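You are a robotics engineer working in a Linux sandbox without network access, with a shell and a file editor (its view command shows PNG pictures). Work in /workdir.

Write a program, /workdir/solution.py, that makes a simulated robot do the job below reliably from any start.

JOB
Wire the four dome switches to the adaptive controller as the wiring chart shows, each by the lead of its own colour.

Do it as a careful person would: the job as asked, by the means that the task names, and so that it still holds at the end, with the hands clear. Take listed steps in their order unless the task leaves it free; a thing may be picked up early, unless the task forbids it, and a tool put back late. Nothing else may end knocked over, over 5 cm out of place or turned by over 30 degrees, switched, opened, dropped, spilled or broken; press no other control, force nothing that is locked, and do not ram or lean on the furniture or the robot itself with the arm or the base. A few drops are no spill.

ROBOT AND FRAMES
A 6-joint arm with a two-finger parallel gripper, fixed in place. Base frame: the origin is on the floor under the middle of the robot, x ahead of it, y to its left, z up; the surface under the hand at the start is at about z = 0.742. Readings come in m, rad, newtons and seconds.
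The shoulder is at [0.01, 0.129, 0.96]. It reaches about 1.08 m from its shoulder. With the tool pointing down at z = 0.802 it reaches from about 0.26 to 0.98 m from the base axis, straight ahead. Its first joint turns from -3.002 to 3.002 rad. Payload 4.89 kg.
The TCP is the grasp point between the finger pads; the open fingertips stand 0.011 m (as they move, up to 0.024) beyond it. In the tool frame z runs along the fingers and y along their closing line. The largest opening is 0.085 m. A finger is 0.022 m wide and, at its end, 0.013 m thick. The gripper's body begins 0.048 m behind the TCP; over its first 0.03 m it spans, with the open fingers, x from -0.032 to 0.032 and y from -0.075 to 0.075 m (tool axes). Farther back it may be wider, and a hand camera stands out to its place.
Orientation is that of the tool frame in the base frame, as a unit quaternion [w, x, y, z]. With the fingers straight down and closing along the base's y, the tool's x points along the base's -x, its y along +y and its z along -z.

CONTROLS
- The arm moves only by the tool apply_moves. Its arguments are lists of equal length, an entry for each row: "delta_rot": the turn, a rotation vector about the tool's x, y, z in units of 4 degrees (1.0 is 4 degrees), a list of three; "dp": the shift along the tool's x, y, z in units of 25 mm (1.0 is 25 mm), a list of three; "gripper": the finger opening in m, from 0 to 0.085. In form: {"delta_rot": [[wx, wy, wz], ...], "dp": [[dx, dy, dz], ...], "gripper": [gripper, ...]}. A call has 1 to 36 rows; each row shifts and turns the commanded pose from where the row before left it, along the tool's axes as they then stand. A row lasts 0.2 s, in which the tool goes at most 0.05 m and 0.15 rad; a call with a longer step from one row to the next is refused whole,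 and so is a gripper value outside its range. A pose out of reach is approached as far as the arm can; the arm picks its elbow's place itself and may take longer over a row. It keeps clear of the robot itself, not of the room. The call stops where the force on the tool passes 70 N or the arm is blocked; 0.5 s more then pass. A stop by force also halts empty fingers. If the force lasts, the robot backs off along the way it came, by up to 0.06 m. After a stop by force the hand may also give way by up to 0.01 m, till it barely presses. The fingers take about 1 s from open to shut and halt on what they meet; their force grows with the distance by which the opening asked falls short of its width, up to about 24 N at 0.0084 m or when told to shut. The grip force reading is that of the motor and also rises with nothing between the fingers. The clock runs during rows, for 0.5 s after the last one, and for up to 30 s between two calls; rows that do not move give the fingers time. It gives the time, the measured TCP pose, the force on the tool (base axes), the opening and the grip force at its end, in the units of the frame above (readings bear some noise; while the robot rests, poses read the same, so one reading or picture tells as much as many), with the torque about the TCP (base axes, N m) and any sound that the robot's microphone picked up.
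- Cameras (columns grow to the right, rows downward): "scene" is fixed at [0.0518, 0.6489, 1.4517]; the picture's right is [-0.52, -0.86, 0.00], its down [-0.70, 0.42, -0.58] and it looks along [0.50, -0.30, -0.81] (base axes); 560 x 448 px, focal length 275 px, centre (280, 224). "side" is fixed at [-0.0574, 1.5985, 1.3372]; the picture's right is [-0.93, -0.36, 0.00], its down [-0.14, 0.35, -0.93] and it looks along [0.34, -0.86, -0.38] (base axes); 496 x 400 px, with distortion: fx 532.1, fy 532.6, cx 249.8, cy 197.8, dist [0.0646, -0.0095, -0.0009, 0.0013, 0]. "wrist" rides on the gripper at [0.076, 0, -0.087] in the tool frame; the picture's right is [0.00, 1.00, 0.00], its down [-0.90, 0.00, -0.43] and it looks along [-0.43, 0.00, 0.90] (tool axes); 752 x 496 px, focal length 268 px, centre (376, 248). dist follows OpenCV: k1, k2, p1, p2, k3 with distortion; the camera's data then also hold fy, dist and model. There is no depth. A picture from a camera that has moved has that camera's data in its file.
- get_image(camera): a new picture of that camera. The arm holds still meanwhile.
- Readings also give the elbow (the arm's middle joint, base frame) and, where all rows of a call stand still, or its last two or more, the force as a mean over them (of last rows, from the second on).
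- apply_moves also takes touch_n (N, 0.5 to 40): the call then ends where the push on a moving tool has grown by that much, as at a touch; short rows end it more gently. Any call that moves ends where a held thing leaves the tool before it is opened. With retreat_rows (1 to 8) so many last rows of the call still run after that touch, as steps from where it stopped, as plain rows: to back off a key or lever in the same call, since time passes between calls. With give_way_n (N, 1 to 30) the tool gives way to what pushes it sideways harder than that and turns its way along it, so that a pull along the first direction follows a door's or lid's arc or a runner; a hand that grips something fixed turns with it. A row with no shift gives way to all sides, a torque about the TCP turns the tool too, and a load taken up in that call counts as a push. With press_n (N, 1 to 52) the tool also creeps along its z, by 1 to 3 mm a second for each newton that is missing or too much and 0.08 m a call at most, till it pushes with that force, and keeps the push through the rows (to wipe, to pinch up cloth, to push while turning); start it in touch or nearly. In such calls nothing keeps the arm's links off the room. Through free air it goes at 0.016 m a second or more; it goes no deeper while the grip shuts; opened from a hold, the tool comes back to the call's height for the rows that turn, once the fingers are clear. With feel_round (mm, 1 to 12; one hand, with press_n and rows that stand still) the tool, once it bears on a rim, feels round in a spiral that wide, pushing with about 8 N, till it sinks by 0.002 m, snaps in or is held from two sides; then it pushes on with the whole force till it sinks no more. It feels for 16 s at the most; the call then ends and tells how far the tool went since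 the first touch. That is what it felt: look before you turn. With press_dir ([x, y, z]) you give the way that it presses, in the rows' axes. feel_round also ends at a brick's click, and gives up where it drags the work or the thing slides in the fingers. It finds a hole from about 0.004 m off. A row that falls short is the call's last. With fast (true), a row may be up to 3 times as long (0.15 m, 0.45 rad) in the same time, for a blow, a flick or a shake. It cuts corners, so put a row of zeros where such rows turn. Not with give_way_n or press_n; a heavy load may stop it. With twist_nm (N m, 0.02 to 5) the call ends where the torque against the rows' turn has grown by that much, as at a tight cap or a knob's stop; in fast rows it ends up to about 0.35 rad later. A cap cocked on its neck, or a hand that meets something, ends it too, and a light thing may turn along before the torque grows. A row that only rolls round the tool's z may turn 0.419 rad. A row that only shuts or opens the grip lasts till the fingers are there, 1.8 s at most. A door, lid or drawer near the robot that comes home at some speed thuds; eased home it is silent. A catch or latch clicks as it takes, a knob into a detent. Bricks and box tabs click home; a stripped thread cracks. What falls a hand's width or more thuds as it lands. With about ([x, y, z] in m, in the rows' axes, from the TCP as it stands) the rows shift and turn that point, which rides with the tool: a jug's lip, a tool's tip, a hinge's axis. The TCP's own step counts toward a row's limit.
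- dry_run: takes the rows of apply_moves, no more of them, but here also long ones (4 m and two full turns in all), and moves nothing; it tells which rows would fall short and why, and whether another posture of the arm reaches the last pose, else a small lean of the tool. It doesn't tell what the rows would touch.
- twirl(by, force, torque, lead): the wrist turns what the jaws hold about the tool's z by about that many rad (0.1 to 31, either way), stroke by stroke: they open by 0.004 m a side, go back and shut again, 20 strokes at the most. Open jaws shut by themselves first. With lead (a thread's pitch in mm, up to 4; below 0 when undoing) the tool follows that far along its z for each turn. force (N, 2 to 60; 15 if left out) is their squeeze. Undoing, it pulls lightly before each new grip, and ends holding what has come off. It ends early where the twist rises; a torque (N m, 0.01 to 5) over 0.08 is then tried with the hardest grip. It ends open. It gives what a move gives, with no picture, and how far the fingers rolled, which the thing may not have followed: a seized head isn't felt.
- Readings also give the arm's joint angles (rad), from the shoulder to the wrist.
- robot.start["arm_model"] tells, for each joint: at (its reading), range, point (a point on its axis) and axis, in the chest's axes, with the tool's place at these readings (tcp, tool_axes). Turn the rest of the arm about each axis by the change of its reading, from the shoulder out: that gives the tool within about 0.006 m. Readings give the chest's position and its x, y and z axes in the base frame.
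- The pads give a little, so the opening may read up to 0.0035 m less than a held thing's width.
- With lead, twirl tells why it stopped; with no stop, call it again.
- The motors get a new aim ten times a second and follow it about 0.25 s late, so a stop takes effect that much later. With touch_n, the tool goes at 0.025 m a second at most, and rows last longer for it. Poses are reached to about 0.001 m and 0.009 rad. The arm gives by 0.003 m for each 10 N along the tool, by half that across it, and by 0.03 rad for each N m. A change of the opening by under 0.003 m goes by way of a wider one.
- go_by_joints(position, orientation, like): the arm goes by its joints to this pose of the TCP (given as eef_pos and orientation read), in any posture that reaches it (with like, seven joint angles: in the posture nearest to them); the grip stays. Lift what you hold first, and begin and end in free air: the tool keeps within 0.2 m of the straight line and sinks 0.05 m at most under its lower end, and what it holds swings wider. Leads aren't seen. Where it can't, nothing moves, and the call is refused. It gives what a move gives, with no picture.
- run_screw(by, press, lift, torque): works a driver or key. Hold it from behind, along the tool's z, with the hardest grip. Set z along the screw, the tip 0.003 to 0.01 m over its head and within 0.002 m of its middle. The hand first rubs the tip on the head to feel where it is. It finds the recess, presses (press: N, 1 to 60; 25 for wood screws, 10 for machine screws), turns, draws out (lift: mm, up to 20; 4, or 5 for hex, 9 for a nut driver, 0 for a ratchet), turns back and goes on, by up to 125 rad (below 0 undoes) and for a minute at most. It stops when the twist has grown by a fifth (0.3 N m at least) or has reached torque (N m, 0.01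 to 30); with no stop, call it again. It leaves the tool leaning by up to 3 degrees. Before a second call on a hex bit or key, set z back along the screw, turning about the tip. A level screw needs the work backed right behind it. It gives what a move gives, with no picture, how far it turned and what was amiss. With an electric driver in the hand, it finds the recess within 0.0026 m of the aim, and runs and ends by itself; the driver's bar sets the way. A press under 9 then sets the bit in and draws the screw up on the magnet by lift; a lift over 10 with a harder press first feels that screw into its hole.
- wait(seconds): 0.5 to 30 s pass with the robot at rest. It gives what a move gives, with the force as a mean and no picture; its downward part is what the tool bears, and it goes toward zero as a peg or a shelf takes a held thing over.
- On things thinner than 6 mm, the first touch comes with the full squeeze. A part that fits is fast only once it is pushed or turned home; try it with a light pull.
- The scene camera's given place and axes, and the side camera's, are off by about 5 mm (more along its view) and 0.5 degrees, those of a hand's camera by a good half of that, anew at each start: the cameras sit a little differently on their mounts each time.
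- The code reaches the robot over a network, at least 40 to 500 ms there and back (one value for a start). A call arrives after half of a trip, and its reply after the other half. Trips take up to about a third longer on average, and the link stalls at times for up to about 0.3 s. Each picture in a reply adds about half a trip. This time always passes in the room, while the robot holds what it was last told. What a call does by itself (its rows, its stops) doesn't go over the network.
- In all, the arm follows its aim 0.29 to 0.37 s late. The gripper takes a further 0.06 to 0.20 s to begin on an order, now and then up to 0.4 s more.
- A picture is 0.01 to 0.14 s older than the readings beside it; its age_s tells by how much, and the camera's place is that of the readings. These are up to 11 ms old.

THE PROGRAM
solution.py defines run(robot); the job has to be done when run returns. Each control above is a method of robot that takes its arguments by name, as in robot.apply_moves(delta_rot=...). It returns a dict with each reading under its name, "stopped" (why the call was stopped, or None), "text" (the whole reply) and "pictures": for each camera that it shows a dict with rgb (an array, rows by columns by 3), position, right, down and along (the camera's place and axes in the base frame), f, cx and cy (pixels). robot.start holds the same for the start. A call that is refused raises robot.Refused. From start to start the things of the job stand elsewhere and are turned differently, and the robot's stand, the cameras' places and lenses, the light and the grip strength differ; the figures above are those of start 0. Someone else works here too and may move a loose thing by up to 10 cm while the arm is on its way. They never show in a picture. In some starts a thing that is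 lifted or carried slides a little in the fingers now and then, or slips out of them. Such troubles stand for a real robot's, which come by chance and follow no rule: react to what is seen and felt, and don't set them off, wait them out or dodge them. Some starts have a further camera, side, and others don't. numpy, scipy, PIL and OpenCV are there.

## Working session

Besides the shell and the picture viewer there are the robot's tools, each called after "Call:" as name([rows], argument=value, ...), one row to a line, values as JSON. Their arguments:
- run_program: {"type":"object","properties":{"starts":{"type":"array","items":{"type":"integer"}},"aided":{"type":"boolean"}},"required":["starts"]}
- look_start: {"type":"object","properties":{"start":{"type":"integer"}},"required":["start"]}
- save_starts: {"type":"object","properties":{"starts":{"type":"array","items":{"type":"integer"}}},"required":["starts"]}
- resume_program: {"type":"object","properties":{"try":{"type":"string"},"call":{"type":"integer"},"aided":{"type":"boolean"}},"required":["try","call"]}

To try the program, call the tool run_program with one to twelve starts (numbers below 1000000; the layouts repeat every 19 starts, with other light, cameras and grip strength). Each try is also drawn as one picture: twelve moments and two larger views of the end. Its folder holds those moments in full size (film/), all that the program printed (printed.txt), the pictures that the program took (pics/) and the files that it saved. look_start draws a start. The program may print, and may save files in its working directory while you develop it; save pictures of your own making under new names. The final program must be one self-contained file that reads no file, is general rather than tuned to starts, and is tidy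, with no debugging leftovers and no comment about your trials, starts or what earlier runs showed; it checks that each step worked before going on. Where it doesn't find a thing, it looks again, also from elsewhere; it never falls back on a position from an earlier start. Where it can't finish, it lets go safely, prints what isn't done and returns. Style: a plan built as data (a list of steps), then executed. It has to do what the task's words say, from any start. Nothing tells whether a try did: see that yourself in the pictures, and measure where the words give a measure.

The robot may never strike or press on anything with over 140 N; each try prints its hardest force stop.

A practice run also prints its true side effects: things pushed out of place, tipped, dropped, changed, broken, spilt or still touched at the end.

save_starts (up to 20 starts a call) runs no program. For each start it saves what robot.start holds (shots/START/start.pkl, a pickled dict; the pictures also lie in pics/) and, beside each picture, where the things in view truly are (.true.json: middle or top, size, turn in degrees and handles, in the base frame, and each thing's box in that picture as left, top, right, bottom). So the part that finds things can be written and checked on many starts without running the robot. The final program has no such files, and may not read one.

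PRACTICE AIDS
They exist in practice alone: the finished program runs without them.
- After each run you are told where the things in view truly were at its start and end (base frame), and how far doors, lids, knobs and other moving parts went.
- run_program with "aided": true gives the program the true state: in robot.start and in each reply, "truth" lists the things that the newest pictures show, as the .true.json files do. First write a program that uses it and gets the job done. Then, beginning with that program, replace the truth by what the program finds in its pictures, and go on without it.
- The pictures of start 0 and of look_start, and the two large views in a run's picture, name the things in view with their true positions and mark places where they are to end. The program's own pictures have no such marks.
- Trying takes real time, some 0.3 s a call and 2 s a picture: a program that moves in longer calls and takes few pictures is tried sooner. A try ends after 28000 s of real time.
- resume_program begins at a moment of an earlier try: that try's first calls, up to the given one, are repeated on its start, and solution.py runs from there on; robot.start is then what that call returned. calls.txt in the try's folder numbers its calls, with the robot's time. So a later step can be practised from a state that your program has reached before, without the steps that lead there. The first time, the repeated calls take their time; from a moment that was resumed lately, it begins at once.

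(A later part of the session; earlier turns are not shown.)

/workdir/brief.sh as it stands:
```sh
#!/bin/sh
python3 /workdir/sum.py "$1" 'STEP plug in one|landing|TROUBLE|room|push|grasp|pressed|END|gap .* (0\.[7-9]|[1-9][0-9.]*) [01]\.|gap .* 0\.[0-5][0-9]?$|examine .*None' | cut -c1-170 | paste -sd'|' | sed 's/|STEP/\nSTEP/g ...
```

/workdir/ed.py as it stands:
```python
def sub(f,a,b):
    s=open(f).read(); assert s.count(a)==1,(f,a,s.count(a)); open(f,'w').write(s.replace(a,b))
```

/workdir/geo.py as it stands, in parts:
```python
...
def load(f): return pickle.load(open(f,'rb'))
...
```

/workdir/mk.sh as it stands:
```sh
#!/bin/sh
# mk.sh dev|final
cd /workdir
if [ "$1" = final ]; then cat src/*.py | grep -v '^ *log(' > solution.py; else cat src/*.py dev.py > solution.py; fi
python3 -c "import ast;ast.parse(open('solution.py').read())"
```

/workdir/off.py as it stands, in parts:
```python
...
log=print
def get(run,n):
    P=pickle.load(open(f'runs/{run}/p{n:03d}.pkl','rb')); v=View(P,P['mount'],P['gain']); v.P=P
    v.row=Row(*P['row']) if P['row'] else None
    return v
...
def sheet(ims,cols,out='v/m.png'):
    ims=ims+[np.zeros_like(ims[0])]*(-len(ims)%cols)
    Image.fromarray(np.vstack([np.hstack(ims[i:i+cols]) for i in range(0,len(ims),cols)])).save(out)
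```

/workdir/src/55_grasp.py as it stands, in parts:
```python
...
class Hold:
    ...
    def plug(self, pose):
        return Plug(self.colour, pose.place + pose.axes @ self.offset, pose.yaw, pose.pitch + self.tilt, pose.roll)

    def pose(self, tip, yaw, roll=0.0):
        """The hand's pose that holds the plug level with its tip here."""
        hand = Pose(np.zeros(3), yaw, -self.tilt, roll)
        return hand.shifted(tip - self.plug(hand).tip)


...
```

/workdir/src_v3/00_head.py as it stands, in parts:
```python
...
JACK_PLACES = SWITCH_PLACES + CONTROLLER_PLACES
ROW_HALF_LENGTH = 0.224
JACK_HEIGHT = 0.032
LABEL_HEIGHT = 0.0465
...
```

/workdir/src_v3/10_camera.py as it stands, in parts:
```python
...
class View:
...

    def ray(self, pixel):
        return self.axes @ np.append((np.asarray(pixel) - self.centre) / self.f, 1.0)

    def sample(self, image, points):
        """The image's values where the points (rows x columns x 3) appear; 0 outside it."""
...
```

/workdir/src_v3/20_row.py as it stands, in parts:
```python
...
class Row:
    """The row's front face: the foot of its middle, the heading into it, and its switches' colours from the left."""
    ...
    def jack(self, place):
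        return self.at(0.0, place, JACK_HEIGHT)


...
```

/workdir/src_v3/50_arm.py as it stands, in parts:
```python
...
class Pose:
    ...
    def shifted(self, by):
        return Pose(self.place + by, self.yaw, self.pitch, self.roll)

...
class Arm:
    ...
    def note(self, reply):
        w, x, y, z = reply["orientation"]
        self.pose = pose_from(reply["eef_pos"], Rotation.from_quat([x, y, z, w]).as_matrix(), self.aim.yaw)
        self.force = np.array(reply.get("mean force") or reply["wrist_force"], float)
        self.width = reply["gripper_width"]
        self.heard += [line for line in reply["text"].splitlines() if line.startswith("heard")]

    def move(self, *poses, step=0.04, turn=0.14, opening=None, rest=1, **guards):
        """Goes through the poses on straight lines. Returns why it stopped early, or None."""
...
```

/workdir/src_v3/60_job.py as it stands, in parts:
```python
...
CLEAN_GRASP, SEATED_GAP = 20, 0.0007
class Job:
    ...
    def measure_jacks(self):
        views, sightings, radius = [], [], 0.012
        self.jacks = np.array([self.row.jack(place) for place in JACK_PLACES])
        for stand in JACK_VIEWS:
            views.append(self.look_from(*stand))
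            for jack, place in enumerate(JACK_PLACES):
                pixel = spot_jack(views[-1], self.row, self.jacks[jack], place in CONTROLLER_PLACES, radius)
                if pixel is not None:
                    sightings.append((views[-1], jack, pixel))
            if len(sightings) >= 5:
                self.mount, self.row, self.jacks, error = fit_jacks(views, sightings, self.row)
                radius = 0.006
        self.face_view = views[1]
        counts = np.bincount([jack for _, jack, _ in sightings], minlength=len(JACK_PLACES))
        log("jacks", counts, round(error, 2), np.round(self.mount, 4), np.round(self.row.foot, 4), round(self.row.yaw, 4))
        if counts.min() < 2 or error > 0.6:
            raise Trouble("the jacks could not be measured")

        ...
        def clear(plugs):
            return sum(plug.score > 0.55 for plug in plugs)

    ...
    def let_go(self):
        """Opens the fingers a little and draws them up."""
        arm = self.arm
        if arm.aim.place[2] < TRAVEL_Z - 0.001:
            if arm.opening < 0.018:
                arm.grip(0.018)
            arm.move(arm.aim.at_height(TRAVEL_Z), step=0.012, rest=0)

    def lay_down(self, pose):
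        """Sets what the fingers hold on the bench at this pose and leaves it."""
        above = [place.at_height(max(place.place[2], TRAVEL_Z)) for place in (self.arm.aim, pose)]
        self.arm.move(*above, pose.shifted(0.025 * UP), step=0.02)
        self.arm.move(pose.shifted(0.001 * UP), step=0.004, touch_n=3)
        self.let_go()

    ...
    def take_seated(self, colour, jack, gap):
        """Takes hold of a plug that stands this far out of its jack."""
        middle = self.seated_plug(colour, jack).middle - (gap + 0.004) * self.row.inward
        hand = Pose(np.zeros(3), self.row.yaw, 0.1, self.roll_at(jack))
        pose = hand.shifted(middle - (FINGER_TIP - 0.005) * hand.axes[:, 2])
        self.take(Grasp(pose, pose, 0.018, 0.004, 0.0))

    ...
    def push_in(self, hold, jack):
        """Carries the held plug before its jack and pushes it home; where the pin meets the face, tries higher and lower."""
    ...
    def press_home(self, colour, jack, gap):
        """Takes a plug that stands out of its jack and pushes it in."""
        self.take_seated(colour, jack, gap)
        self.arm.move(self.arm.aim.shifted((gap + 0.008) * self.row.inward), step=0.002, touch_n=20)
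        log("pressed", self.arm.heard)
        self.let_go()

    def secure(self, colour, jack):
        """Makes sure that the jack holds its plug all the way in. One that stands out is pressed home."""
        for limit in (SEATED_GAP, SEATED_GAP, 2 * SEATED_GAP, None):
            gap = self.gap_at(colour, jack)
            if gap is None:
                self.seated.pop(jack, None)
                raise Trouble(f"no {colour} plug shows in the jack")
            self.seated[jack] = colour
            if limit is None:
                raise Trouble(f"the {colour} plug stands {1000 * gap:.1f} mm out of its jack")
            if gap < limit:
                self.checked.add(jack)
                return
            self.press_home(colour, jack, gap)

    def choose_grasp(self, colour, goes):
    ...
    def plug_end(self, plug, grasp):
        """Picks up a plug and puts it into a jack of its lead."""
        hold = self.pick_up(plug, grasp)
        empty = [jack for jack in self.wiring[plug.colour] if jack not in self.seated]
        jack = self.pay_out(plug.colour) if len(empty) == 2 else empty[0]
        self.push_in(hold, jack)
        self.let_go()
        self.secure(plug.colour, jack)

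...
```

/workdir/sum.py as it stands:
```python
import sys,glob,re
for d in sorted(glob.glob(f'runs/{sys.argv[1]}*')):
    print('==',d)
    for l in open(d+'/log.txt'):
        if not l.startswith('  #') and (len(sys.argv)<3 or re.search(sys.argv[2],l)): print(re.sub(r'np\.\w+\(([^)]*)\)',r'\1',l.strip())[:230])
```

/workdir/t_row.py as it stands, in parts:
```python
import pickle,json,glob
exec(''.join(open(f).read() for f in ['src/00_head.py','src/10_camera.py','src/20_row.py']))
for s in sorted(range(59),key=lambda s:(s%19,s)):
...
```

```bash
cd /workdir; for s in 115 121 126 129 131; do ./brief.sh 019_start$s; done; grep -n "red 1" runs/019_start129/log.txt; python3 - <<'E'
import pickle,glob
P=pickle.load(open(sorted(glob.glob('runs/018_start52/p*.pkl'))[-1],'rb'))
for t in P['truth']: 
    if 'plug' in str(t): print(t)
E
```

```text
== runs/019_start115
yellow lead|grasp None|grasp None|room 0 [(20, 'sweep_out', 0), (20, 'sweep_out', 0)]|g(0.0, -0.0, 0.767, 0.0)|landing 0 0.1 -0.048 0.26|P 13.3s|grasp (0.008, 0.024, 11.9, -0.0, 0.7708, 0.012)|P 11.9s
red lead|g(0.0, -0.0, 0.767, 0.0)|landing 1 0.11 -0.198 -0.27|P 13.0s|gap 132 red 1 0.3 0.86|g(0.0, -0.0, 0.767, 0.0)|P 13.6s
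blue lead|g(0.0, -0.0, 0.767, 0.0)|landing 5 0.15 -0.21 -0.21|P 13.7s|g(0.0, -0.0, 0.767, 0.0)|P 14.6s
green lead|g(0.0, -0.0, 0.767, 0.0)|landing 6 0.15 -0.24 -0.24|P 13.5s|g(0.0, -0.0, 0.767, 0.0)|P 14.0s|gap 265 red 1 0.3 0.86|gap 267 yellow 4 0.3 0.94|END {0: 'yellow', 4: 'yellow', 1: 'red', 8: 'red', 5: 'blue', 2: 'blue', 6: 'green', 3: 'green'}
== runs/019_start121
yellow lead|grasp (0.0, 0.019, 3.0, 0.0, 0.767, 0.0)|landing 0 0.18 -0.048 -0.19|P 13.5s|gap 62 yellow 0 0.9 0.81|presseds|g(0.0, -0.0, 0.767, 0.0)|P 14.0s
blue lead|g(0.0, -0.0, 0.767, 0.0)|landing 5 0.15 -0.21 -0.21|P 14.3s|g(0.0, -0.0, 0.7678, 0.0)|P 13.3s
red lead|g(1.0, 0.2, 0.7687, 0.0)|landing 1 0.15 -0.188 -0.31|P 15.1s|g(0.0, -0.0, 0.767, 0.0)|P 13.8s
green lead|g(0.0, -0.0, 0.7678, 0.0)|landing 6 0.15 -0.24 -0.24|P 13.3s|g(0.0, -0.0, 0.767, 0.0)|P 13.7s|END {0: 'yellow', 4: 'yellow', 5: 'blue', 2: 'blue', 1: 'red', 8: 'red', 6: 'green', 3: 'green'}
== runs/019_start126
blue lead|g(0.0, -0.0, 0.767, 0.0)|landing 5 0.15 -0.21 -0.22|P 14.9s|g(0.0, -0.0, 0.767, 0.0)|P 20.1 []|push 0.0 0.0 22 20.2 []|gap 81 blue 2 1.9 0.88|presseds
yellow lead|g(0.0, 0.0, 0.7681, 0.0)|landing 0 0.11 -0.128 1.1|P 13.7s|grasp (0.0, 0.019, 40.5, -0.0, 0.7708, 0.012)|room 0 [(7, 'move_aside', -0.026), (30, 'start_over', 0)]|g(0.0, -0.0, 0.767, 0.0)|P 14.2s
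red lead|g(1.0, 0.2, 0.7687, 0.0)|landing 1 0.15 -0.188 -0.31|P 15.3s|gap 189 red 1 0.0 0.87|g(0.0, -0.0, 0.768, 0.0)|P 13.5s
green lead|g(0.0, -0.0, 0.7681, 0.0)|landing 6 0.15 -0.24 -0.24|P 8.3 []|push 0.0 0.0 22 13.3s|g(0.0, -0.0, 0.767, 0.0)|P 20.6 []|push 0.0 0.0 22 20.7 []|gap 267 green 3 1.0 0.86|presseds|END {5: 'blue', 2: 'blue', 0: 'yellow', 4: 'yellow', 1: 'red', 8: 'red', 6: 'green', 3: 'green'}
== runs/019_start129
yellow lead|grasp (0.0, 0.024, 2.1, -0.3, 0.7705, 0.0)|landing 0 0.11 -0.128 -0.28|P 10.9 []|push 0.0 0.0 22 10.9 []|gap 62 yellow 0 3.2 0.87|presseds|g(0.0, -0.0, 0.7683, 0.0)|P 13.4s
blue lead|g(0.0, 0.0, 0.7688, 0.0)|landing 5 0.13 -0.22 -0.2|P 14.5s|g(0.0, -0.0, 0.767, 0.0)|P 14.6s
red lead|g(0.0, -0.0, 0.7684, 0.0)|landing 1 0.15 -0.188 -0.31|P 9.8 []|push 0.0 0.0 22 13.8s|g(0.0, -0.0, 0.767, 0.0)|P 15.0s
green lead|g(0.0, -0.0, 0.767, 0.0)|landing 6 0.15 -0.24 -0.24|P 13.9s|g(0.0, -0.0, 0.768, 0.0)|P 14.3s|gap 262 red 1 0.2 0.86|END {0: 'yellow', 4: 'yellow', 5: 'blue', 2: 'blue', 1: 'red', 8: 'red', 6: 'green', 3: 'green'}
== runs/019_start131
blue lead|g(0.5, 0.1, 0.7688, 0.0)|landing 5 0.21 -0.24 -0.11|P 9.7 []|push 0.0 0.0 22 12.8s|g(0.0, -0.0, 0.767, 0.0)|P 14.5s
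yellow lead|g(0.0, 0.0, 0.767, 0.0)|landing 0 0.21 -0.048 0.77|P 11.0 []|push 0.0 0.0 22 15.1s|grasp (0.003, 0.019, 1.0, -0.0, 0.767, 0.0)|P 14.3s
red lead|g(0.0, -0.0, 0.767, 0.0)|landing 1 0.15 -0.188 -0.31|P 13.3 []|push 0.0 0.0 22 13.8 []|gap 172 red 1 5.5 0.86|presseds|g(0.0, -0.0, 0.767, 0.0)|P 13.8s
green lead|g(0.0, -0.0, 0.767, 0.0)|landing 6 0.15 -0.24 -0.24|P 13.9s|g(0.0, -0.0, 0.767, 0.0)|P 20.1s|END {5: 'blue', 2: 'blue', 0: 'yellow', 4: 'yellow', 1: 'red', 8: 'red', 6: 'green', 3: 'green'}
231:gap 181 red 1 -0.0 0.84
338:gap 262 red 1 0.2 0.86
{'name': 'green plug', 'centre': [0.613, 0.383, 0.774], 'size': [0.012, 0.012, 0.05], 'yaw': 151.0, 'tilt': 90, 'foot_top_z': [0.768, 0.78]}
{'name': 'green plug', 'centre': [0.613, 0.575, 0.774], 'size': [0.012, 0.012, 0.05], 'yaw': -2.0, 'tilt': 89, 'foot_top_z': [0.768, 0.781]}
{'name': 'red plug', 'centre': [0.613, 0.515, 0.774], 'size': [0.012, 0.012, 0.05], 'yaw': -121.0, 'tilt': 90, 'foot_top_z': [0.768, 0.78]}
{'name': 'red plug', 'centre': [0.612, 0.697, 0.774], 'size': [0.012, 0.012, 0.05], 'yaw': 138.0, 'tilt': 90, 'foot_top_z': [0.768, 0.78]}
{'name': 'blue plug', 'centre': [0.613, 0.605, 0.774], 'size': [0.012, 0.012, 0.05], 'yaw': -66.0, 'tilt': 90, 'foot_top_z': [0.768, 0.78]}
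{'name': 'blue plug', 'centre': [0.613, 0.453, 0.774], 'size': [0.012, 0.012, 0.05], 'yaw': -96.0, 'tilt': 90, 'foot_top_z': [0.768, 0.78]}
{'name': 'yellow plug', 'centre': [0.613, 0.635, 0.774], 'size': [0.012, 0.012, 0.05], 'yaw': -120.0, 'tilt': 90, 'foot_top_z': [0.768, 0.78]}
{'name': 'yellow plug', 'centre': [0.613, 0.767, 0.774], 'size': [0.012, 0.012, 0.05], 'yaw': -90.0, 'tilt': 90, 'foot_top_z': [0.767, 0.782]}
```

View /workdir/runs/019_start129/film.png

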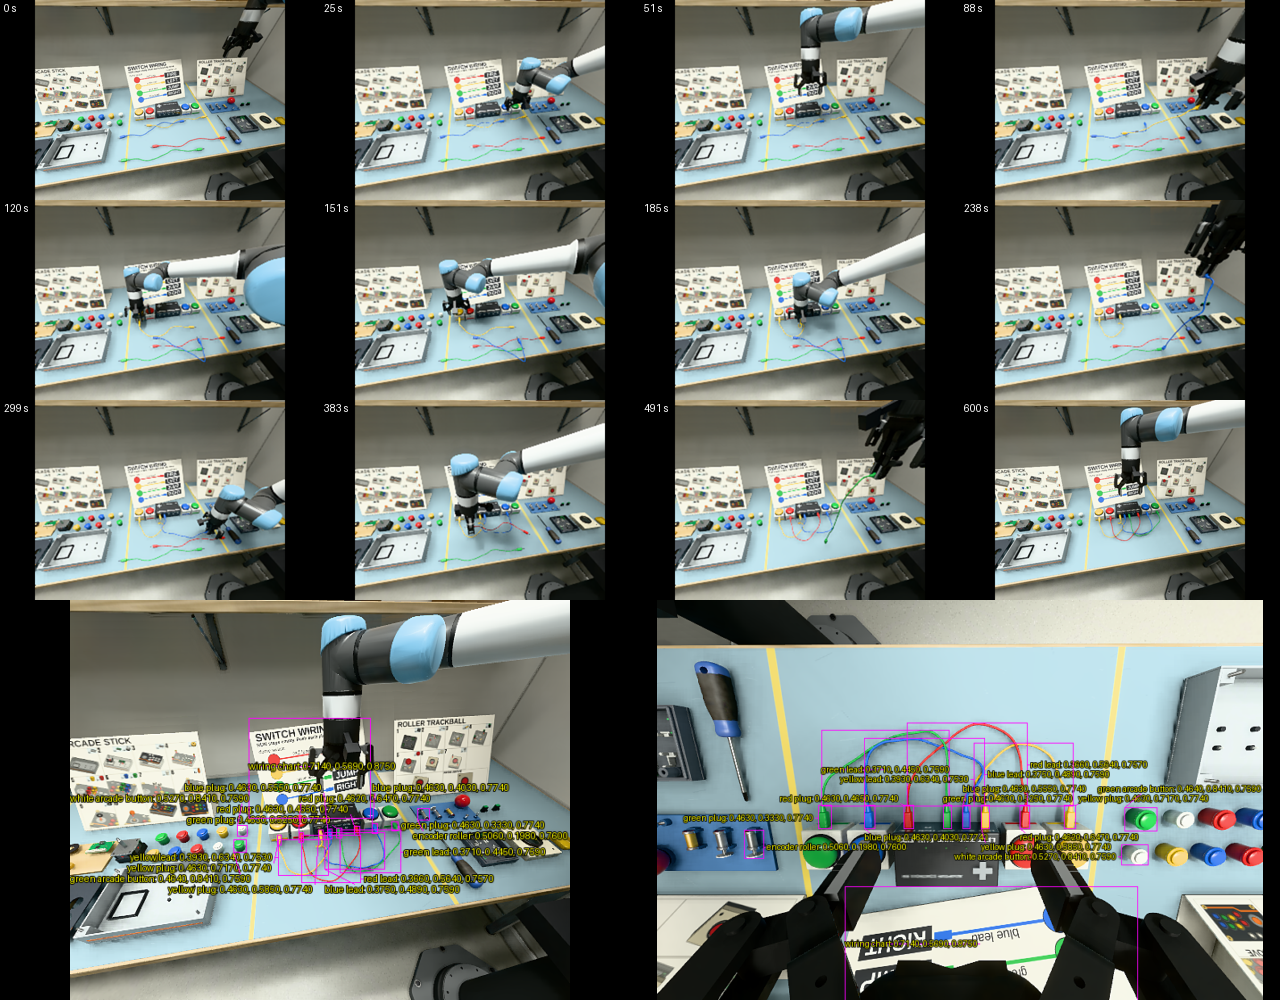

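```bash
cd /workdir && python3 - <<'E'
import glob,re,collections
import numpy as np
first=collections.defaultdict(list); last=collections.defaultdict(list)
for f in sorted(glob.glob('runs/01[89]_*/log.txt')):
    seen={}; final=False
    for l in open(f):
        if l.startswith('STEP seat'): final=True
        m=re.match(r'gap (\d+) (\w+) (\d) (\S+) (\S+)',l)
        if m and float(m[5])>0.6:
            (last if final else first)[int(m[3])].append(float(m[4]))
for j in sorted(first): print(j,'first',sorted(first[j]),'\n  final',sorted(last[j]))
E
python3 - <<'E'
exec(open('/workdir/off.py').read().replace("src/","/workdir/src/").replace("runs/","/workdir/runs/"))
v=get('019_start129',29); im=cv2.resize(np.clip(v.rgb,0,255).astype(np.uint8)[::-1,::-1],None,fx=1.5,fy=1.5,interpolation=cv2.INTER_CUBIC); sheet([im],1,'/workdir/v/m.png')
E
```

```text
0 first [-1.8, -1.8, -1.8, -1.5, -1.4, -1.3, -1.3, -1.2, -1.2, -0.2, 0.0, 0.1, 0.1, 0.1, 0.2, 0.2, 0.3, 0.3, 0.5, 0.9, 1.3, 3.2] 
  final [-1.8, -1.7, -1.6, -1.5, -1.3, -1.3, -1.1, -1.1, -1.1, -0.5, -0.3, -0.2, -0.1, -0.1, 0.0, 0.1, 0.2, 0.3, 0.4, 0.5]
1 first [-1.6, -1.5, -1.4, -0.9, -0.7, -0.7, -0.2, -0.1, -0.1, -0.1, 0.0, -0.0, 0.0, -0.0, 0.2, 0.3, 0.4, 0.5, 0.6, 1.2, 5.5] 
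  final [-1.6, -1.5, -1.5, -1.2, -0.9, -0.5, -0.2, -0.2, -0.2, -0.1, -0.1, -0.1, -0.1, 0.0, 0.0, 0.1, 0.2, 0.2, 0.3, 0.3]
2 first [-1.8, -1.7, -1.3, -1.3, -1.3, -1.2, -1.2, -1.1, -1.0, -1.0, -1.0, -0.9, -0.8, -0.7, -0.4, -0.3, -0.2, 0.0, 0.3, 1.0, 1.9] 
  final [-1.6, -1.5, -1.5, -1.4, -1.4, -1.3, -1.3, -1.3, -1.2, -1.2, -1.2, -1.1, -1.1, -1.1, -1.0, -1.0, -1.0, -0.9, -0.9, -0.7]
3 first [-2.4, -2.1, -2.1, -2.1, -2.1, -2.0, -2.0, -1.9, -1.6, -1.6, -1.5, -1.3, -1.2, -0.4, -0.3, -0.2, -0.2, 0.1, 0.4, 1.0] 
  final [-2.6, -2.6, -2.1, -2.0, -2.0, -1.9, -1.9, -1.8, -1.7, -1.5, -1.3, -1.3, -0.7, -0.6, -0.4, -0.3, -0.1, -0.1, 0.1, 0.2, 1.1]
4 first [-1.8, -1.6, -1.6, -1.5, -1.4, -1.4, -1.4, -1.4, -1.4, -1.4, -1.3, -1.3, -1.2, -1.1, -1.1, -1.0, -0.8, -0.8, -0.0] 
  final [-1.9, -1.7, -1.6, -1.4, -1.4, -1.4, -1.3, -1.3, -1.3, -1.1, -1.1, -1.1, -0.9, -0.8, -0.7, -0.6, -0.6, -0.6, 0.1, 0.3]
5 first [-1.4, -1.3, -1.2, -1.2, -1.2, -1.1, -1.1, -1.1, -1.0, -0.9, -0.8, -0.7, -0.7, -0.7, -0.6, -0.6, -0.6, -0.4, -0.1] 
  final [-1.5, -1.5, -1.3, -1.3, -1.3, -1.2, -1.0, -1.0, -1.0, -0.9, -0.9, -0.8, -0.7, -0.7, -0.6, -0.6, -0.6, -0.6, -0.5, -0.2]
6 first [-2.4, -2.3, -2.2, -2.1, -2.1, -2.1, -2.1, -2.1, -2.0, -2.0, -2.0, -2.0, -1.9, -1.9, -1.8, -1.8, -1.7, -1.6, -1.2] 
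  final [-2.4, -2.3, -2.3, -2.2, -2.1, -2.1, -2.0, -2.0, -2.0, -2.0, -1.9, -1.9, -1.9, -1.8, -1.8, -1.8, -1.7, -1.6, -1.6, -1.4]
8 first [-2.2, -2.2, -1.9, -1.7, -1.6, -1.6, -1.5, -1.5, -1.4, -1.4, -1.4, -1.2, -1.0, -0.9, -0.9, -0.8, -0.8, -0.7, -0.6] 
  final [-1.9, -1.9, -1.9, -1.8, -1.7, -1.5, -1.5, -1.5, -1.5, -1.4, -1.4, -1.3, -1.3, -1.3, -1.2, -1.2, -0.9, -0.9, -0.8, -0.7]
```

View /workdir/v/m.png

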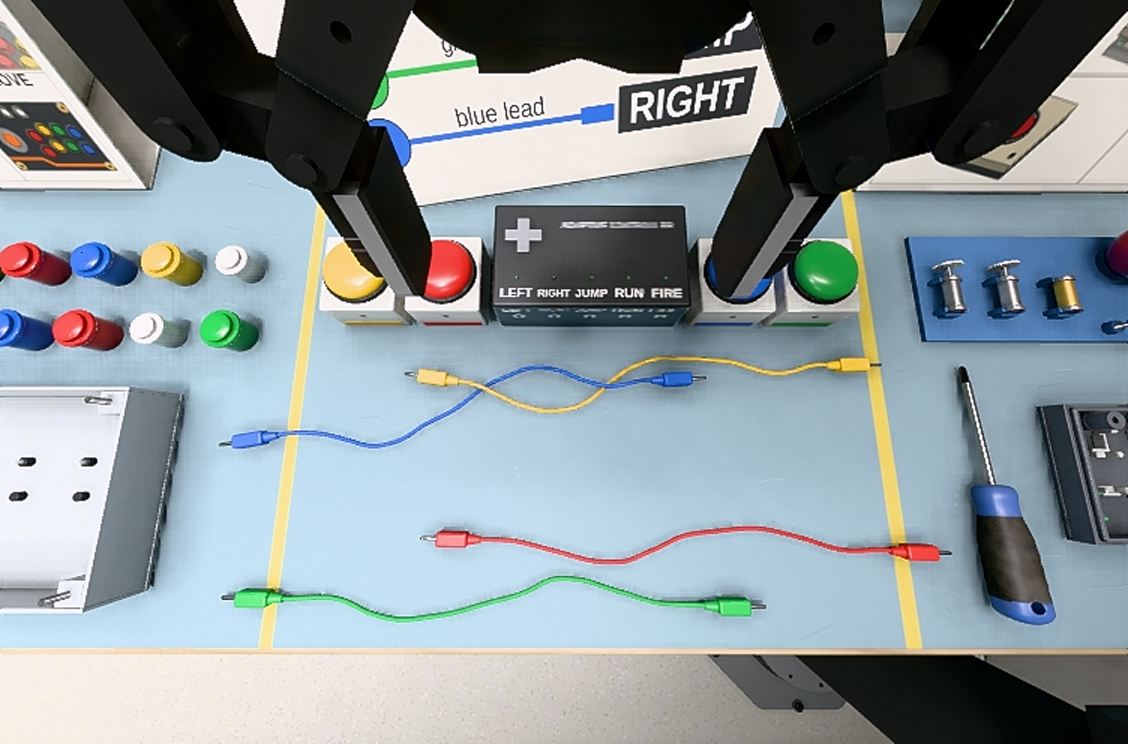

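```bash
cd /workdir && cat > t_g3.py <<'E'
exec(open('off.py').read())
import collections
res=collections.defaultdict(list)
for f in sorted(glob.glob('runs/01[5678]_*/log.txt')):
    run=f.split('/')[1]; prev=''
    for l in open(f):
        if l.startswith(('push','pressed')): prev=l.strip()
        m=re.match(r'gap (\d+) (\w+) (\d) (\S+) (\S+)',l)
        if m and float(m[5])>0.6:
            P=pickle.load(open(f'runs/{run}/p{int(m[1]):03d}.pkl','rb'))
            if not P['truth']: continue
            row=Row(*P['row']); j=row.jack(JACK_PLACES[int(m[3])])
            T=[np.array(t['centre']) for t in P['truth'] if t['name']==m[2]+' plug']
            if not T: continue
            c=min(T,key=lambda c:np.linalg.norm(c-j))
            nominal=min((0.463,0.513,0.563,0.613),key=lambda x:abs(x-c[0]))
            g=round((nominal-c[0])*1e3)
            res[g].append(float(m[4]))
            if g!=0 or float(m[4])>0.6: print(run,m[1],m[2],m[3],'read',m[4],'true',g,'|',prev[:40], 'face',round(row.foot[0],4))
for g in sorted(res): print(g,len(res[g]),np.round(np.percentile(res[g],[0,5,50,95,100]),1))
v=get('019_start129',27); im=cv2.resize(np.clip(v.rgb,0,255).astype(np.uint8)[::-1,::-1],None,fx=1.3,fy=1.3,interpolation=cv2.INTER_CUBIC); sheet([im],1)
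E
python3 t_g3.py
```

```text
016_start23 83 yellow 4 read -2.0 true 1 | push 0.0 0.0 22 14.2 ['heard: snap'] face 0.5226
016_start23 241 yellow 4 read -1.8 true 1 | push 0.0 0.0 14 14.4 ['heard: snap'] face 0.5226
016_start24 239 yellow 4 read 1.0 true 0 | push 0.0 0.0 14 9.9 ['heard: snap'] face 0.5739
016_start24 676 green 6 read 0.2 true 327 | push 0.0 -0.002 14 11.8 ['heard: snap'] face 0.5739
016_start24 682 green 3 read 4.0 true 327 | push 0.0 -0.002 14 11.8 ['heard: snap'] face 0.5739
016_start24 700 green 6 read 0.0 true 327 | push 0.0 -0.002 14 11.8 ['heard: snap'] face 0.5739
016_start24 706 green 3 read -0.1 true 327 | push 0.0 -0.002 14 11.8 ['heard: snap'] face 0.5739
016_start26 174 red 1 read 4.6 true 5 | push -0.0022 0.0 22 12.0 [] face 0.623
016_start27 135 red 8 read 1.0 true 1 | push 0.0 0.0 14 13.5 ['heard: snap'] face 0.524
016_start29 182 yellow 4 read -0.1 true 1 | push -0.0022 0.0 22 15.7 ['heard: snap'] face 0.5231
016_start29 288 yellow 4 read 0.1 true 1 | push 0.0 0.0 14 13.9 ['heard: snap'] face 0.5231
018_start43 137 yellow 0 read 1.3 true 1 | push 0.0 0.0 14 11.4 ['heard: snap'] face 0.573
018_start43 202 red 1 read 1.2 true 1 | push 0.0 0.0 22 12.9 ['heard: snap'] face 0.573
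018_start48 195 blue 2 read 1.0 true 2 | push 0.0 0.0 22 20.3 [] face 0.5247
018_start48 261 green 3 read 0.4 true 1 | push 0.0 0.0 14 20.3 ['heard: snap'] face 0.5247
018_start48 277 green 3 read 1.1 true 1 | push 0.0 0.0 14 20.3 ['heard: snap'] face 0.5247
018_start52 195 red 1 read 0.6 true 1 | push 0.0 0.0 22 14.0 ['heard: snap'] face 0.6245
018_start52 281 red 1 read 0.2 true 1 | push 0.0 0.0 14 14.3 ['heard: snap'] face 0.6245
0 291 [-4.9 -2.6 -1.3  0.2  1. ]
1 11 [-2.  -1.9  0.4  1.2  1.3]
2 1 [1. 1. 1. 1. 1.]
5 1 [4.6 4.6 4.6 4.6 4.6]
327 4 [-0.1 -0.1  0.1  3.4  4. ]
```

View /workdir/v/m.png

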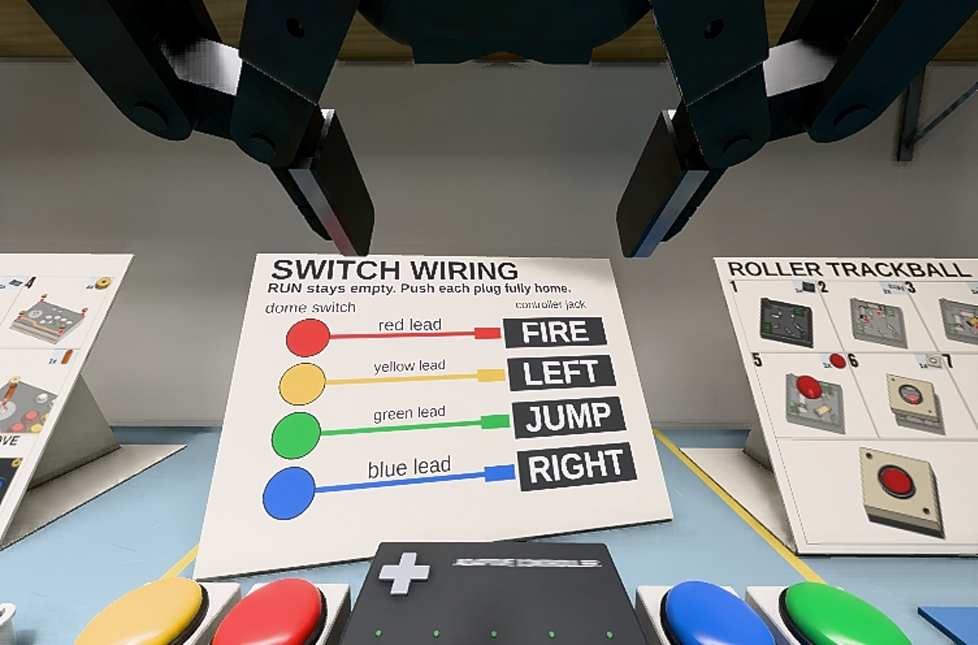

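```bash
cd /workdir && for x in "016_start23 83" "016_start27 135" "016_start29 182" "018_start43 137" "018_start43 202" "018_start48 261" "018_start52 195" "019_start121 62"; do set -- $x; echo "== $x"; grep -B8 "^gap $2 " runs/$1/log.txt | sed 's/stopped in row \([0-9]*\).*\(\[.heard.*\)\?/stop \1/' | grep -v picture | cut -c1-140 | head -5; done; python3 - <<'E'
import glob,re
import numpy as np
d=[]
for f in sorted(glob.glob('/workdir/runs/01[89]_*/log.txt')):
    L=open(f).read().split('\n')
    for i,l in enumerate(L):
        if l.startswith('push') and 'snap' in l:
            a=re.search(r'p=(\[.*?\]) F=(\[.*?\])',L[i-1]); b=re.search(r'p=(\[.*?\]) F=(\[.*?\])',L[i+1])
            d.append((eval(a[2])[0],(eval(b[1])[0]-eval(a[1])[0])*1e3))
d=np.array(d); print(len(d),np.percentile(d,[0,5,25,50,75,95,100],axis=0).T.round(1))
E
```

```text
== 016_start23 83
  #78 t=199.1 rows=15 {'touch_n': 14} p=[0.5079, 0.5851, 0.794] F=[-0.6, 1.3, -1.3] w=0.0119 stop 12
push 0.0 0.0 14 10.8 []
  #79 t=201.6 rows=7 {'touch_n': 22} p=[0.5113, 0.5854, 0.7938] F=[-18.6, -0.7, 3.1] w=0.0119  ['heard: snap']
push 0.0 0.0 22 14.2 ['heard: snap']
  #80 t=204.2 rows=3  p=[0.5112, 0.5853, 0.7937] F=[-0.21, 0.02, -0.18] w=0.0181  
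== 016_start27 135
  #129 t=292.5 rows=2  p=[0.4937, 0.515, 0.7972] F=[-0.6, 0.2, 0.7] w=0.012  
  #130 t=293.6 rows=2  p=[0.4925, 0.5151, 0.797] F=[0.0, -0.1, 0.0] w=0.012  
  #131 t=296.7 rows=14 {'touch_n': 14} p=[0.5105, 0.515, 0.7964] F=[4.1, -0.8, -0.6] w=0.012 stop 12
push 0.0 0.0 14 13.5 ['heard: snap']
  #132 t=298.2 rows=3  p=[0.508, 0.5157, 0.7972] F=[0.85, -0.18, -0.3] w=0.0181  
== 016_start29 182
  #177 t=460.1 rows=14 {'touch_n': 14} p=[0.4956, 0.6356, 0.7976] F=[-0.8, -0.8, -0.2] w=0.0125 stop 12
push -0.0022 0.0 14 12.0 []
  #178 t=462.2 rows=6 {'touch_n': 22} p=[0.4993, 0.6359, 0.7981] F=[-15.4, -5.1, 2.5] w=0.0125  ['heard: snap']
push -0.0022 0.0 22 15.7 ['heard: snap']
  #179 t=464.4 rows=3  p=[0.4993, 0.6359, 0.7982] F=[-0.02, -0.18, 0.37] w=0.018  
== 018_start43 137
  #131 t=311.7 rows=2  p=[0.5411, 0.7646, 0.7929] F=[0.2, -0.4, 0.6] w=0.012  
  #132 t=312.9 rows=2  p=[0.5395, 0.7644, 0.7916] F=[0.4, -0.6, 0.2] w=0.012  
  #133 t=316.1 rows=15 {'touch_n': 14} p=[0.5553, 0.7644, 0.7921] F=[4.1, 1.4, -1.9] w=0.012 stop 12
push 0.0 0.0 14 11.4 ['heard: snap']
  #134 t=318.1 rows=3  p=[0.5554, 0.7644, 0.7922] F=[0.06, -0.02, -0.14] w=0.0179  
== 018_start43 202
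  #197 t=471.2 rows=15 {'touch_n': 14} p=[0.5496, 0.697, 0.7916] F=[-0.4, -0.2, -0.4] w=0.0121 stop 12
push 0.0 0.0 14 9.0 []
  #198 t=473.5 rows=8 {'touch_n': 22} p=[0.5535, 0.6971, 0.7924] F=[4.8, -0.8, -0.3] w=0.0121 stop 8
push 0.0 0.0 22 12.9 ['heard: snap']
  #199 t=475.8 rows=3  p=[0.5535, 0.6971, 0.7925] F=[0.15, -0.28, 0.07] w=0.0179  
== 018_start48 261
  #255 t=599.0 rows=2  p=[0.4817, 0.3832, 0.7934] F=[0.8, -0.4, -0.5] w=0.0121  
  #256 t=600.2 rows=2  p=[0.4828, 0.3831, 0.7943] F=[0.1, 0.2, 0.3] w=0.0121  
  #257 t=604.0 rows=15 {'touch_n': 14} p=[0.5066, 0.383, 0.7939] F=[-6.8, -3.6, -3.4] w=0.0121  ['heard: snap']
push 0.0 0.0 14 20.3 ['heard: snap']
  #258 t=606.1 rows=3  p=[0.5066, 0.3831, 0.794] F=[-0.29, -0.29, -0.15] w=0.0177  
== 018_start52 195
  #190 t=439.6 rows=14 {'touch_n': 14} p=[0.6038, 0.6973, 0.7919] F=[1.1, 0.4, -0.7] w=0.0119 stop 11
push 0.0 0.0 14 9.3 []
  #191 t=442.0 rows=8 {'touch_n': 22} p=[0.6085, 0.6972, 0.7923] F=[-19.5, -5.0, 1.1] w=0.0119  ['heard: snap']
push 0.0 0.0 22 14.0 ['heard: snap']
  #192 t=444.4 rows=3  p=[0.6086, 0.6972, 0.7925] F=[0.14, -0.07, 0.08] w=0.0177  
== 019_start121 62
  #56 t=139.0 rows=2  p=[0.5929, 0.7619, 0.7922] F=[0.0, 0.0, 0.8] w=0.0121  
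  #57 t=140.3 rows=2  p=[0.5925, 0.761, 0.7932] F=[-0.3, 0.5, -0.4] w=0.0121  
  #58 t=143.5 rows=14 {'touch_n': 14} p=[0.6102, 0.7615, 0.7922] F=[4.2, 2.3, -1.6] w=0.0121 stop 12
push 0.0 0.0 14 13.5 ['heard: snap']
  #59 t=145.9 rows=3  p=[0.6101, 0.7614, 0.7921] F=[0.01, 0.2, -0.25] w=0.018  
147 [[-20.9 -16.8  -1.9  -1.5  -0.9   0.2   4.8]
 [ -0.6  -0.1   0.    0.    0.3   0.8   0.9]]
```

```bash
cd /workdir && python3 - <<'E'
from ed import sub
f='src/60_job.py'
sub(f,'''    def lay_down(self, pose):''','''    def let_go_pushing(self):
        """Leaves a plug in its jack with a last push, since a hand that gives way after a touch can draw it back."""
        self.arm.move(self.arm.pose.shifted(0.003 * self.row.inward), step=0.002)
        log("last push", self.arm.force.round(1), self.arm.heard)
        self.let_go()

    def lay_down(self, pose):''')
sub(f,'''        log("pressed", self.arm.heard)
        self.let_go()
''','''        log("pressed", self.arm.heard)
        self.let_go_pushing()
''')
sub(f,'''        self.take_seated(colour, jack, gap)
        self.arm.move(self.arm.aim.shifted((gap''','''        self.take_seated(colour, jack, gap)
        self.arm.heard.clear()
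        self.arm.move(self.arm.aim.shifted((gap''')
sub(f,'''    def secure(self, colour, jack):
        """Makes sure that the jack holds its plug all the way in. One that stands out is pressed home."""
        for limit in (SEATED_GAP, SEATED_GAP, 2 * SEATED_GAP, None):''','''    def secure(self, colour, jack, snapped=True):
        """Makes sure that the jack holds its plug all the way in. One that stands out or has not snapped is pressed home."""
        for limit in (SEATED_GAP if snapped else -np.inf, SEATED_GAP, 2 * SEATED_GAP, None):''')
sub(f,'''            self.press_home(colour, jack, gap)
''','''            self.press_home(colour, jack, max(gap, 0.0))
''')
sub(f,'''        self.push_in(hold, jack)
        self.let_go()
        self.secure(plug.colour, jack)''','''        self.push_in(hold, jack)
        self.let_go_pushing()
        self.secure(plug.colour, jack, snapped=bool(self.arm.heard))''')
E
./brief.sh 016_start24 | cut -c1-900; grep -n "left the tool" runs/*/log.txt | cut -c1-170; grep -c thud runs/*/log.txt | grep -v ":0"
```

```text
== runs/016_start24|g(0.0, -0.0, 0.767, 0.0)|P 14.2s|g(0.0, -0.0, 0.767, 0.0)|P 13.7s|g(0.0, -0.0, 0.767, 0.0)|P 14.8s|g(6.4, -0.0, 0.7708, 0.024)|TROUBLE the hand was held up with the plug (stopped in row 20: the force on the tool changed by as much as was asked; the commanded pose now lies on the row's line, as fa|grasp (0.0, 0.019, 5.0, -0.0, 0.7708, 0.012)|TROUBLE the fingers shut to 17.3 mm, which is not the lead|grasp (0.0, 0.024, 0.8, -0.0, 0.7684, 0.0)|room 0 [(7, 'move_aside', -0.026), (86, 'move_aside', 0.05900000000000001)]|g(0.0, -0.0, 0.768, 0.0)|TROUBLE the hand was held up with the plug (stopped in row 25: the force on the tool changed by as much as was asked; the commanded pose now lies on the row's line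, as fa|g(0.0, 0.0, 0.767, 0.0)|TROUBLE the hand was held up with the plug (stopped in row 19: the force on the tool changed by as much as was asked; the commanded pose no
runs/013_start6/log.txt:164:  #133 t=308.1 rows=9  p=[0.4109, 0.4695, 0.7954] F=[-0.7, -0.7, 1.6] w=0.0121 stopped in row 4: the held thing left the tool; the commanded p
runs/016_start29/log.txt:191:  #145 t=384.7 rows=3  p=[0.329, 0.4858, 0.7749] F=[1.33, 0.64, 3.0] w=0.0001 stopped in row 3: the held thing left the tool; the commanded p
runs/018_start43/log.txt:131:  #104 t=231.2 rows=36 {'touch_n': 3} p=[0.4806, 0.3985, 0.8296] F=[-1.0, -0.4, 0.4] w=0.0 stopped in row 6: the held thing left the tool; th
runs/016_start24/log.txt:1
```

```bash
cd /workdir && grep -n -B14 -A6 thud runs/016_start24/log.txt | sed 's/stopped in row \([0-9]*\): \(.\{25\}\).*\(\[.heard.*\)/stop \1 \2 \3/' | cut -c1-200
```

```text
142-  #110 picture
143-survey {'yellow': [(189, -81, np.float64(-2.4), 0.87)]}
144-  #111 t=264.5 rows=9  p=[0.3848, 0.4916, 0.8415] F=[-0.06, -0.05, -0.59] w=0.0853  
145-  #112 picture
146-  #113 t=268.3 rows=14  p=[0.3853, 0.4921, 0.8406] F=[0.04, 0.17, -0.24] w=0.0853  
147-  #114 picture
148-examine 114 yellow (array([0.3858, 0.4941, 0.7497]), array([-2.42,  0.01,  0.01,  0.93]))
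149-grasp (0.003, 0.024, np.float64(6.4), np.float64(-0.0), np.float64(0.7708), np.float64(0.024))
150-  #115 t=277.4 rows=36  p=[0.4032, 0.5086, 0.8408] F=[-0.3, 0.2, 0.1] w=0.0234  
151-  #116 t=280.0 rows=9  p=[0.4058, 0.5116, 0.8409] F=[0.23, -0.12, -0.16] w=0.0234  
152-  #117 t=281.6 rows=4  p=[0.4058, 0.5117, 0.7952] F=[1.4, -0.7, 0.2] w=0.0234  
153-  #118 t=283.9 rows=8 {'touch_n': 3} p=[0.4065, 0.5112, 0.7703] F=[-0.5, 0.9, 2.2] w=0.0234  
154-  #119 t=286.3 rows=8 {'touch_n': 4} p=[0.388, 0.4959, 0.7698] F=[0.4, 1.5, 1.8] w=0.0234  
155-  #120 t=288.1 rows=3  p=[0.3881, 0.4954, 0.7696] F=[0.43, -0.54, 2.61] w=0.0105  
156:  #121 t=290.7 rows=9  p=[0.4063, 0.512, 0.7824] F=[0.2, -0.1, 0.2] w=0.0105  ['heard: thud']
157-  #122 t=299.8 rows=36 {'touch_n': 3} p=[0.4609, 0.477, 0.8358] F=[-0.2, 0.0, 0.7] w=0.0105  
158-  #123 t=301.1 rows=3 {'touch_n': 3} p=[0.4641, 0.4756, 0.8357] F=[-0.5, 0.1, 0.8] w=0.0105  
159-  #124 t=310.6 rows=21 {'touch_n': 3} p=[0.5241, 0.6338, 0.8013] F=[-2.0, -0.8, 0.0] w=0.0105 stopped in row 20: the force on the tool changed by as much as was asked; the commanded po 
160-TROUBLE the hand was held up with the plug (stopped in row 20: the force on the tool changed by as much as was asked; the commanded pose now lies on the row's line, as far along as the tool got)
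161-  #125 t=318.0 rows=33  p=[0.3873, 0.4957, 0.7961] F=[1.0, -1.0, 0.2] w=0.0105  
162-  #126 t=320.2 rows=8 {'touch_n': 3} p=[0.3876, 0.4953, 0.7781] F=[-0.3, 0.3, 1.0] w=0.0105 stopped in row 7: the force on the tool changed by as much as was asked; the commanded pos 
```

```bash
cd /workdir && ./mk.sh final && python3 - <<'E'
import ast,re,collections
src=open('solution.py').read(); t=ast.parse(src)
loads=collections.Counter(n.id for n in ast.walk(t) if isinstance(n,ast.Name) and isinstance(n.ctx,ast.Load))
attrs=collections.Counter(n.attr for n in ast.walk(t) if isinstance(n,ast.Attribute) and isinstance(n.ctx,ast.Load))
for n in t.body:
    if isinstance(n,(ast.Import,ast.ImportFrom)):
        for a in n.names:
            if not loads[a.asname or a.name]: print('import',a.name)
    if isinstance(n,ast.Assign):
        for x in ast.walk(n):
            if isinstance(x,ast.Name) and isinstance(x.ctx,ast.Store) and not loads[x.id]: print('const',x.id)
    if isinstance(n,(ast.FunctionDef,ast.ClassDef)) and not loads[n.name]: print('def',n.name)
    if isinstance(n,ast.ClassDef):
        for m in n.body:
            if isinstance(m,ast.FunctionDef) and not attrs[m.name] and not m.name.startswith('__'): print('method',n.name,m.name)
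for n in ast.walk(t):
    if isinstance(n,ast.Attribute) and isinstance(n.ctx,ast.Store) and not attrs[n.attr]: print('attr',n.attr)
    if isinstance(n,ast.FunctionDef):
        st={x.id for x in ast.walk(n) if isinstance(x,ast.Name) and isinstance(x.ctx,ast.Store)}|{a.arg for a in n.args.args}
        ld={x.id for x in ast.walk(n) if isinstance(x,ast.Name) and isinstance(x.ctx,ast.Load)}
        if st-ld-{'_','self'}: print('local',n.name,st-ld-{'_','self'})
print(len(src.split('\n')),[(i+1,len(l)) for i,l in enumerate(src.split('\n')) if len(l)>130])
print(re.findall(r'.*(?:log|open\(|pickle|truth).*',src))
E
```

```text
const ROW_HALF_LENGTH
method View ray
def run
attr force
1289 [(479, 133), (579, 133), (884, 132), (913, 131), (1000, 139), (1082, 135), (1118, 132), (1126, 135), (1174, 136), (1227, 135)]
['        mask = cv2.morphologyEx(cv2.morphologyEx(mask, cv2.MORPH_CLOSE, disc[2:-2, 2:-2]), cv2.MORPH_OPEN, disc)', '    paper = cv2.morphologyEx(grey, cv2.MORPH_CLOSE, np.ones((61, 61), np.uint8))', '        solid = cv2.morphologyEx(solid, cv2.MORPH_OPEN, np.ones((21, 5), np.uint8))', '        return np.max([cv2.morphologyEx(self.shown[other], cv2.MORPH_OPEN, disc) for other in COLOURS if other != colour], axis=0)']
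```

```bash
cd /workdir && python3 - <<'E'
from ed import sub
sub('src/00_head.py','ROW_HALF_LENGTH = 0.224\n','')
sub('src/10_camera.py','''    def ray(self, pixel):
        return self.axes @ np.append((np.asarray(pixel) - self.centre) / self.f, 1.0)

''','')
sub('src/50_arm.py','''        self.force = np.array(reply.get("mean force") or reply["wrist_force"], float)
''','')
sub('src/60_job.py','''        log("last push", self.arm.force.round(1), self.arm.heard)
''','''        log("last push", self.arm.heard)
''')
sub('src/60_job.py','''        counts = np.bincount([jack for _, jack, _ in sightings], minlength=len(JACK_PLACES))
''','''        counts = np.bincount(np.int32([jack for _, jack, _ in sightings]), minlength=len(JACK_PLACES))
''')
E
./mk.sh final; awk 'length>124{print FILENAME":"FNR": "$0}' src/*.py | grep -v ' log('
```

```text
src/30_plugs.py:98:         return np.max([cv2.morphologyEx(self.shown[other], cv2.MORPH_OPEN, disc) for other in COLOURS if other != colour], axis=0)
src/30_plugs.py:120:             support = [self.probe(own, self.cell(point), yaw + turn, spots(range(-15, -2), (-1, 0, 1))).mean() for turn in turns]
src/30_plugs.py:139:             left, right = (self.probe(maybe, cells, yaw, spots(body, (3.5 * side, 5 * side))).mean(axis=1) for side in (1, -1))
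src/30_plugs.py:189:         return Plug(guess.colour, guess.middle + 0.001 * x[:3], *([guess.yaw, guess.pitch, guess.roll] + x[3:6] * [0.05, 0.05, 0.2]))
src/30_plugs.py:221:         return np.r_[(plug.middle - guess.middle) @ guess.axes / [0.01, aside, 0.00005], turns, (plug.roll - guess.roll) / 0.2]
src/50_arm.py:11:     """A place of the TCP. Yaw heads the side facing away from the camera; pitch and roll swing the fingers ahead and left."""
src/50_arm.py:67:         result = Pose(place, pose.yaw, pose.pitch + lean * np.cos(bearing - pose.yaw), pose.roll + lean * np.sin(bearing - pose.yaw))
src/50_arm.py:121:             if np.linalg.norm(self.pose.place - goal.place) < within and np.abs(self.pose.angles - goal.angles).max() < 0.012:
src/55_grasp.py:90:                 clutter = sight.clutter("standing", start, yaw, opening) + bulky + (0.2 * min(lying, 20) if on_body else lying)
src/55_grasp.py:121:             gap = min(row.before(p) - radius for p, radius, _ in spine if abs(row.along(p) - along) < FINGER_THICKNESS + 0.002)
src/60_job.py:80:                 self.wiring = {colour: (self.row.order.index(colour), len(SWITCH_PLACES) + match[colour]) for colour in COLOURS}
src/60_job.py:98:         self.obstacles = {colour: cv2.GaussianBlur(self.overview.others(colour) + 3 * self.overview.other_plugs(colour), (0, 0), 18)
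src/60_job.py:102:         """What looks like plugs of a colour on a view's plan, without those in their jacks and the things beside the work."""
src/60_job.py:126:         """How awkward a place is for a plug, by the other leads around it, the wired loops and the edges of the work area."""
src/60_job.py:128:         loops = [sorted(JACK_PLACES[jack] for jack in self.wiring[other]) for other in COLOURS if len(self.jacks_with(other)) == 2]
src/60_job.py:129:         covered = max((min(0.205 - before, along - first + 0.06, last + 0.06 - along) for first, last in loops), default=0.0)
src/60_job.py:158:             found = self.loose_plugs(views[1], BenchMap(views[1:], self.row, guess.middle, (0.16, 0.16), [height]), guess.colour)
src/60_job.py:217:         return min((self.row.at(*place, PLUG_HALF) for place in spots(np.arange(0.1, 0.21, 0.02), np.arange(-0.24, 0.25, 0.02))), key=cost)
src/60_job.py:271:         """Brings one of a lead's plugs, none of which can be taken as it lies, to where it can. Goes counts the earlier ones."""
src/60_job.py:272:         options = [(CLEAN_GRASP + 10 * (not goes), partial(self.start_over, colour, jack)) for jack in self.jacks_with(colour)]
src/60_job.py:279:                         for grasp in sorted(handle_grasps(sight, self.fits) + grasps[:1], key=lambda grasp: grasp.cost)[:4:3]]
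src/60_job.py:291:         self.arm.carry(grasp.entry.at_height(pose.place[2] + 0.002), grasp.entry.at_height(pose.place[2] + 0.014), step=0.006)
src/60_job.py:301:         arm.carry(leaned(start.at_height(TRAVEL_Z)), hanging(0.21, along, start.yaw, 0.13), hanging(0.21, along, start.yaw), touch_n=3)
src/60_job.py:317:         return next((roll for roll in outward * np.arange(0.0, 0.5, 0.05) if in_reach(replace(hand, roll=roll))), 0.5 * outward)
src/60_job.py:334:         """Carries the held plug before its jack and pushes it home; where the pin meets the face, tries higher and lower."""
src/60_job.py:338:         arm.carry(leaned(arm.aim.at_height(max(arm.aim.place[2], TRAVEL_Z))), ready.shifted(-0.03 * row.inward).at_height(TRAVEL_Z),
src/60_job.py:346:                 arm.move(arm.aim.shifted((0.022 - (arm.aim.place - front.place) @ row.inward) * row.inward), step=0.002, touch_n=force)
src/60_job.py:380:         """Makes sure that the jack holds its plug all the way in. One that stands out or has not snapped is pressed home."""
src/60_job.py:397:         for plug in sorted(plugs, key=lambda plug: self.crowding(colour, plug.middle) - plug.score + 0.3 * self.row.along(plug.middle)):
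src/60_job.py:452:         self.order = sorted(COLOURS, key=lambda colour: max((self.row.before(plug.middle) for plug in plugs[colour][:2]), default=1.0))
src/70_plan.py:23:     ends = sorted(((colour, jack) for colour in COLOURS for jack in job.wiring[colour]), key=lambda end: -JACK_PLACES[end[1]])
```

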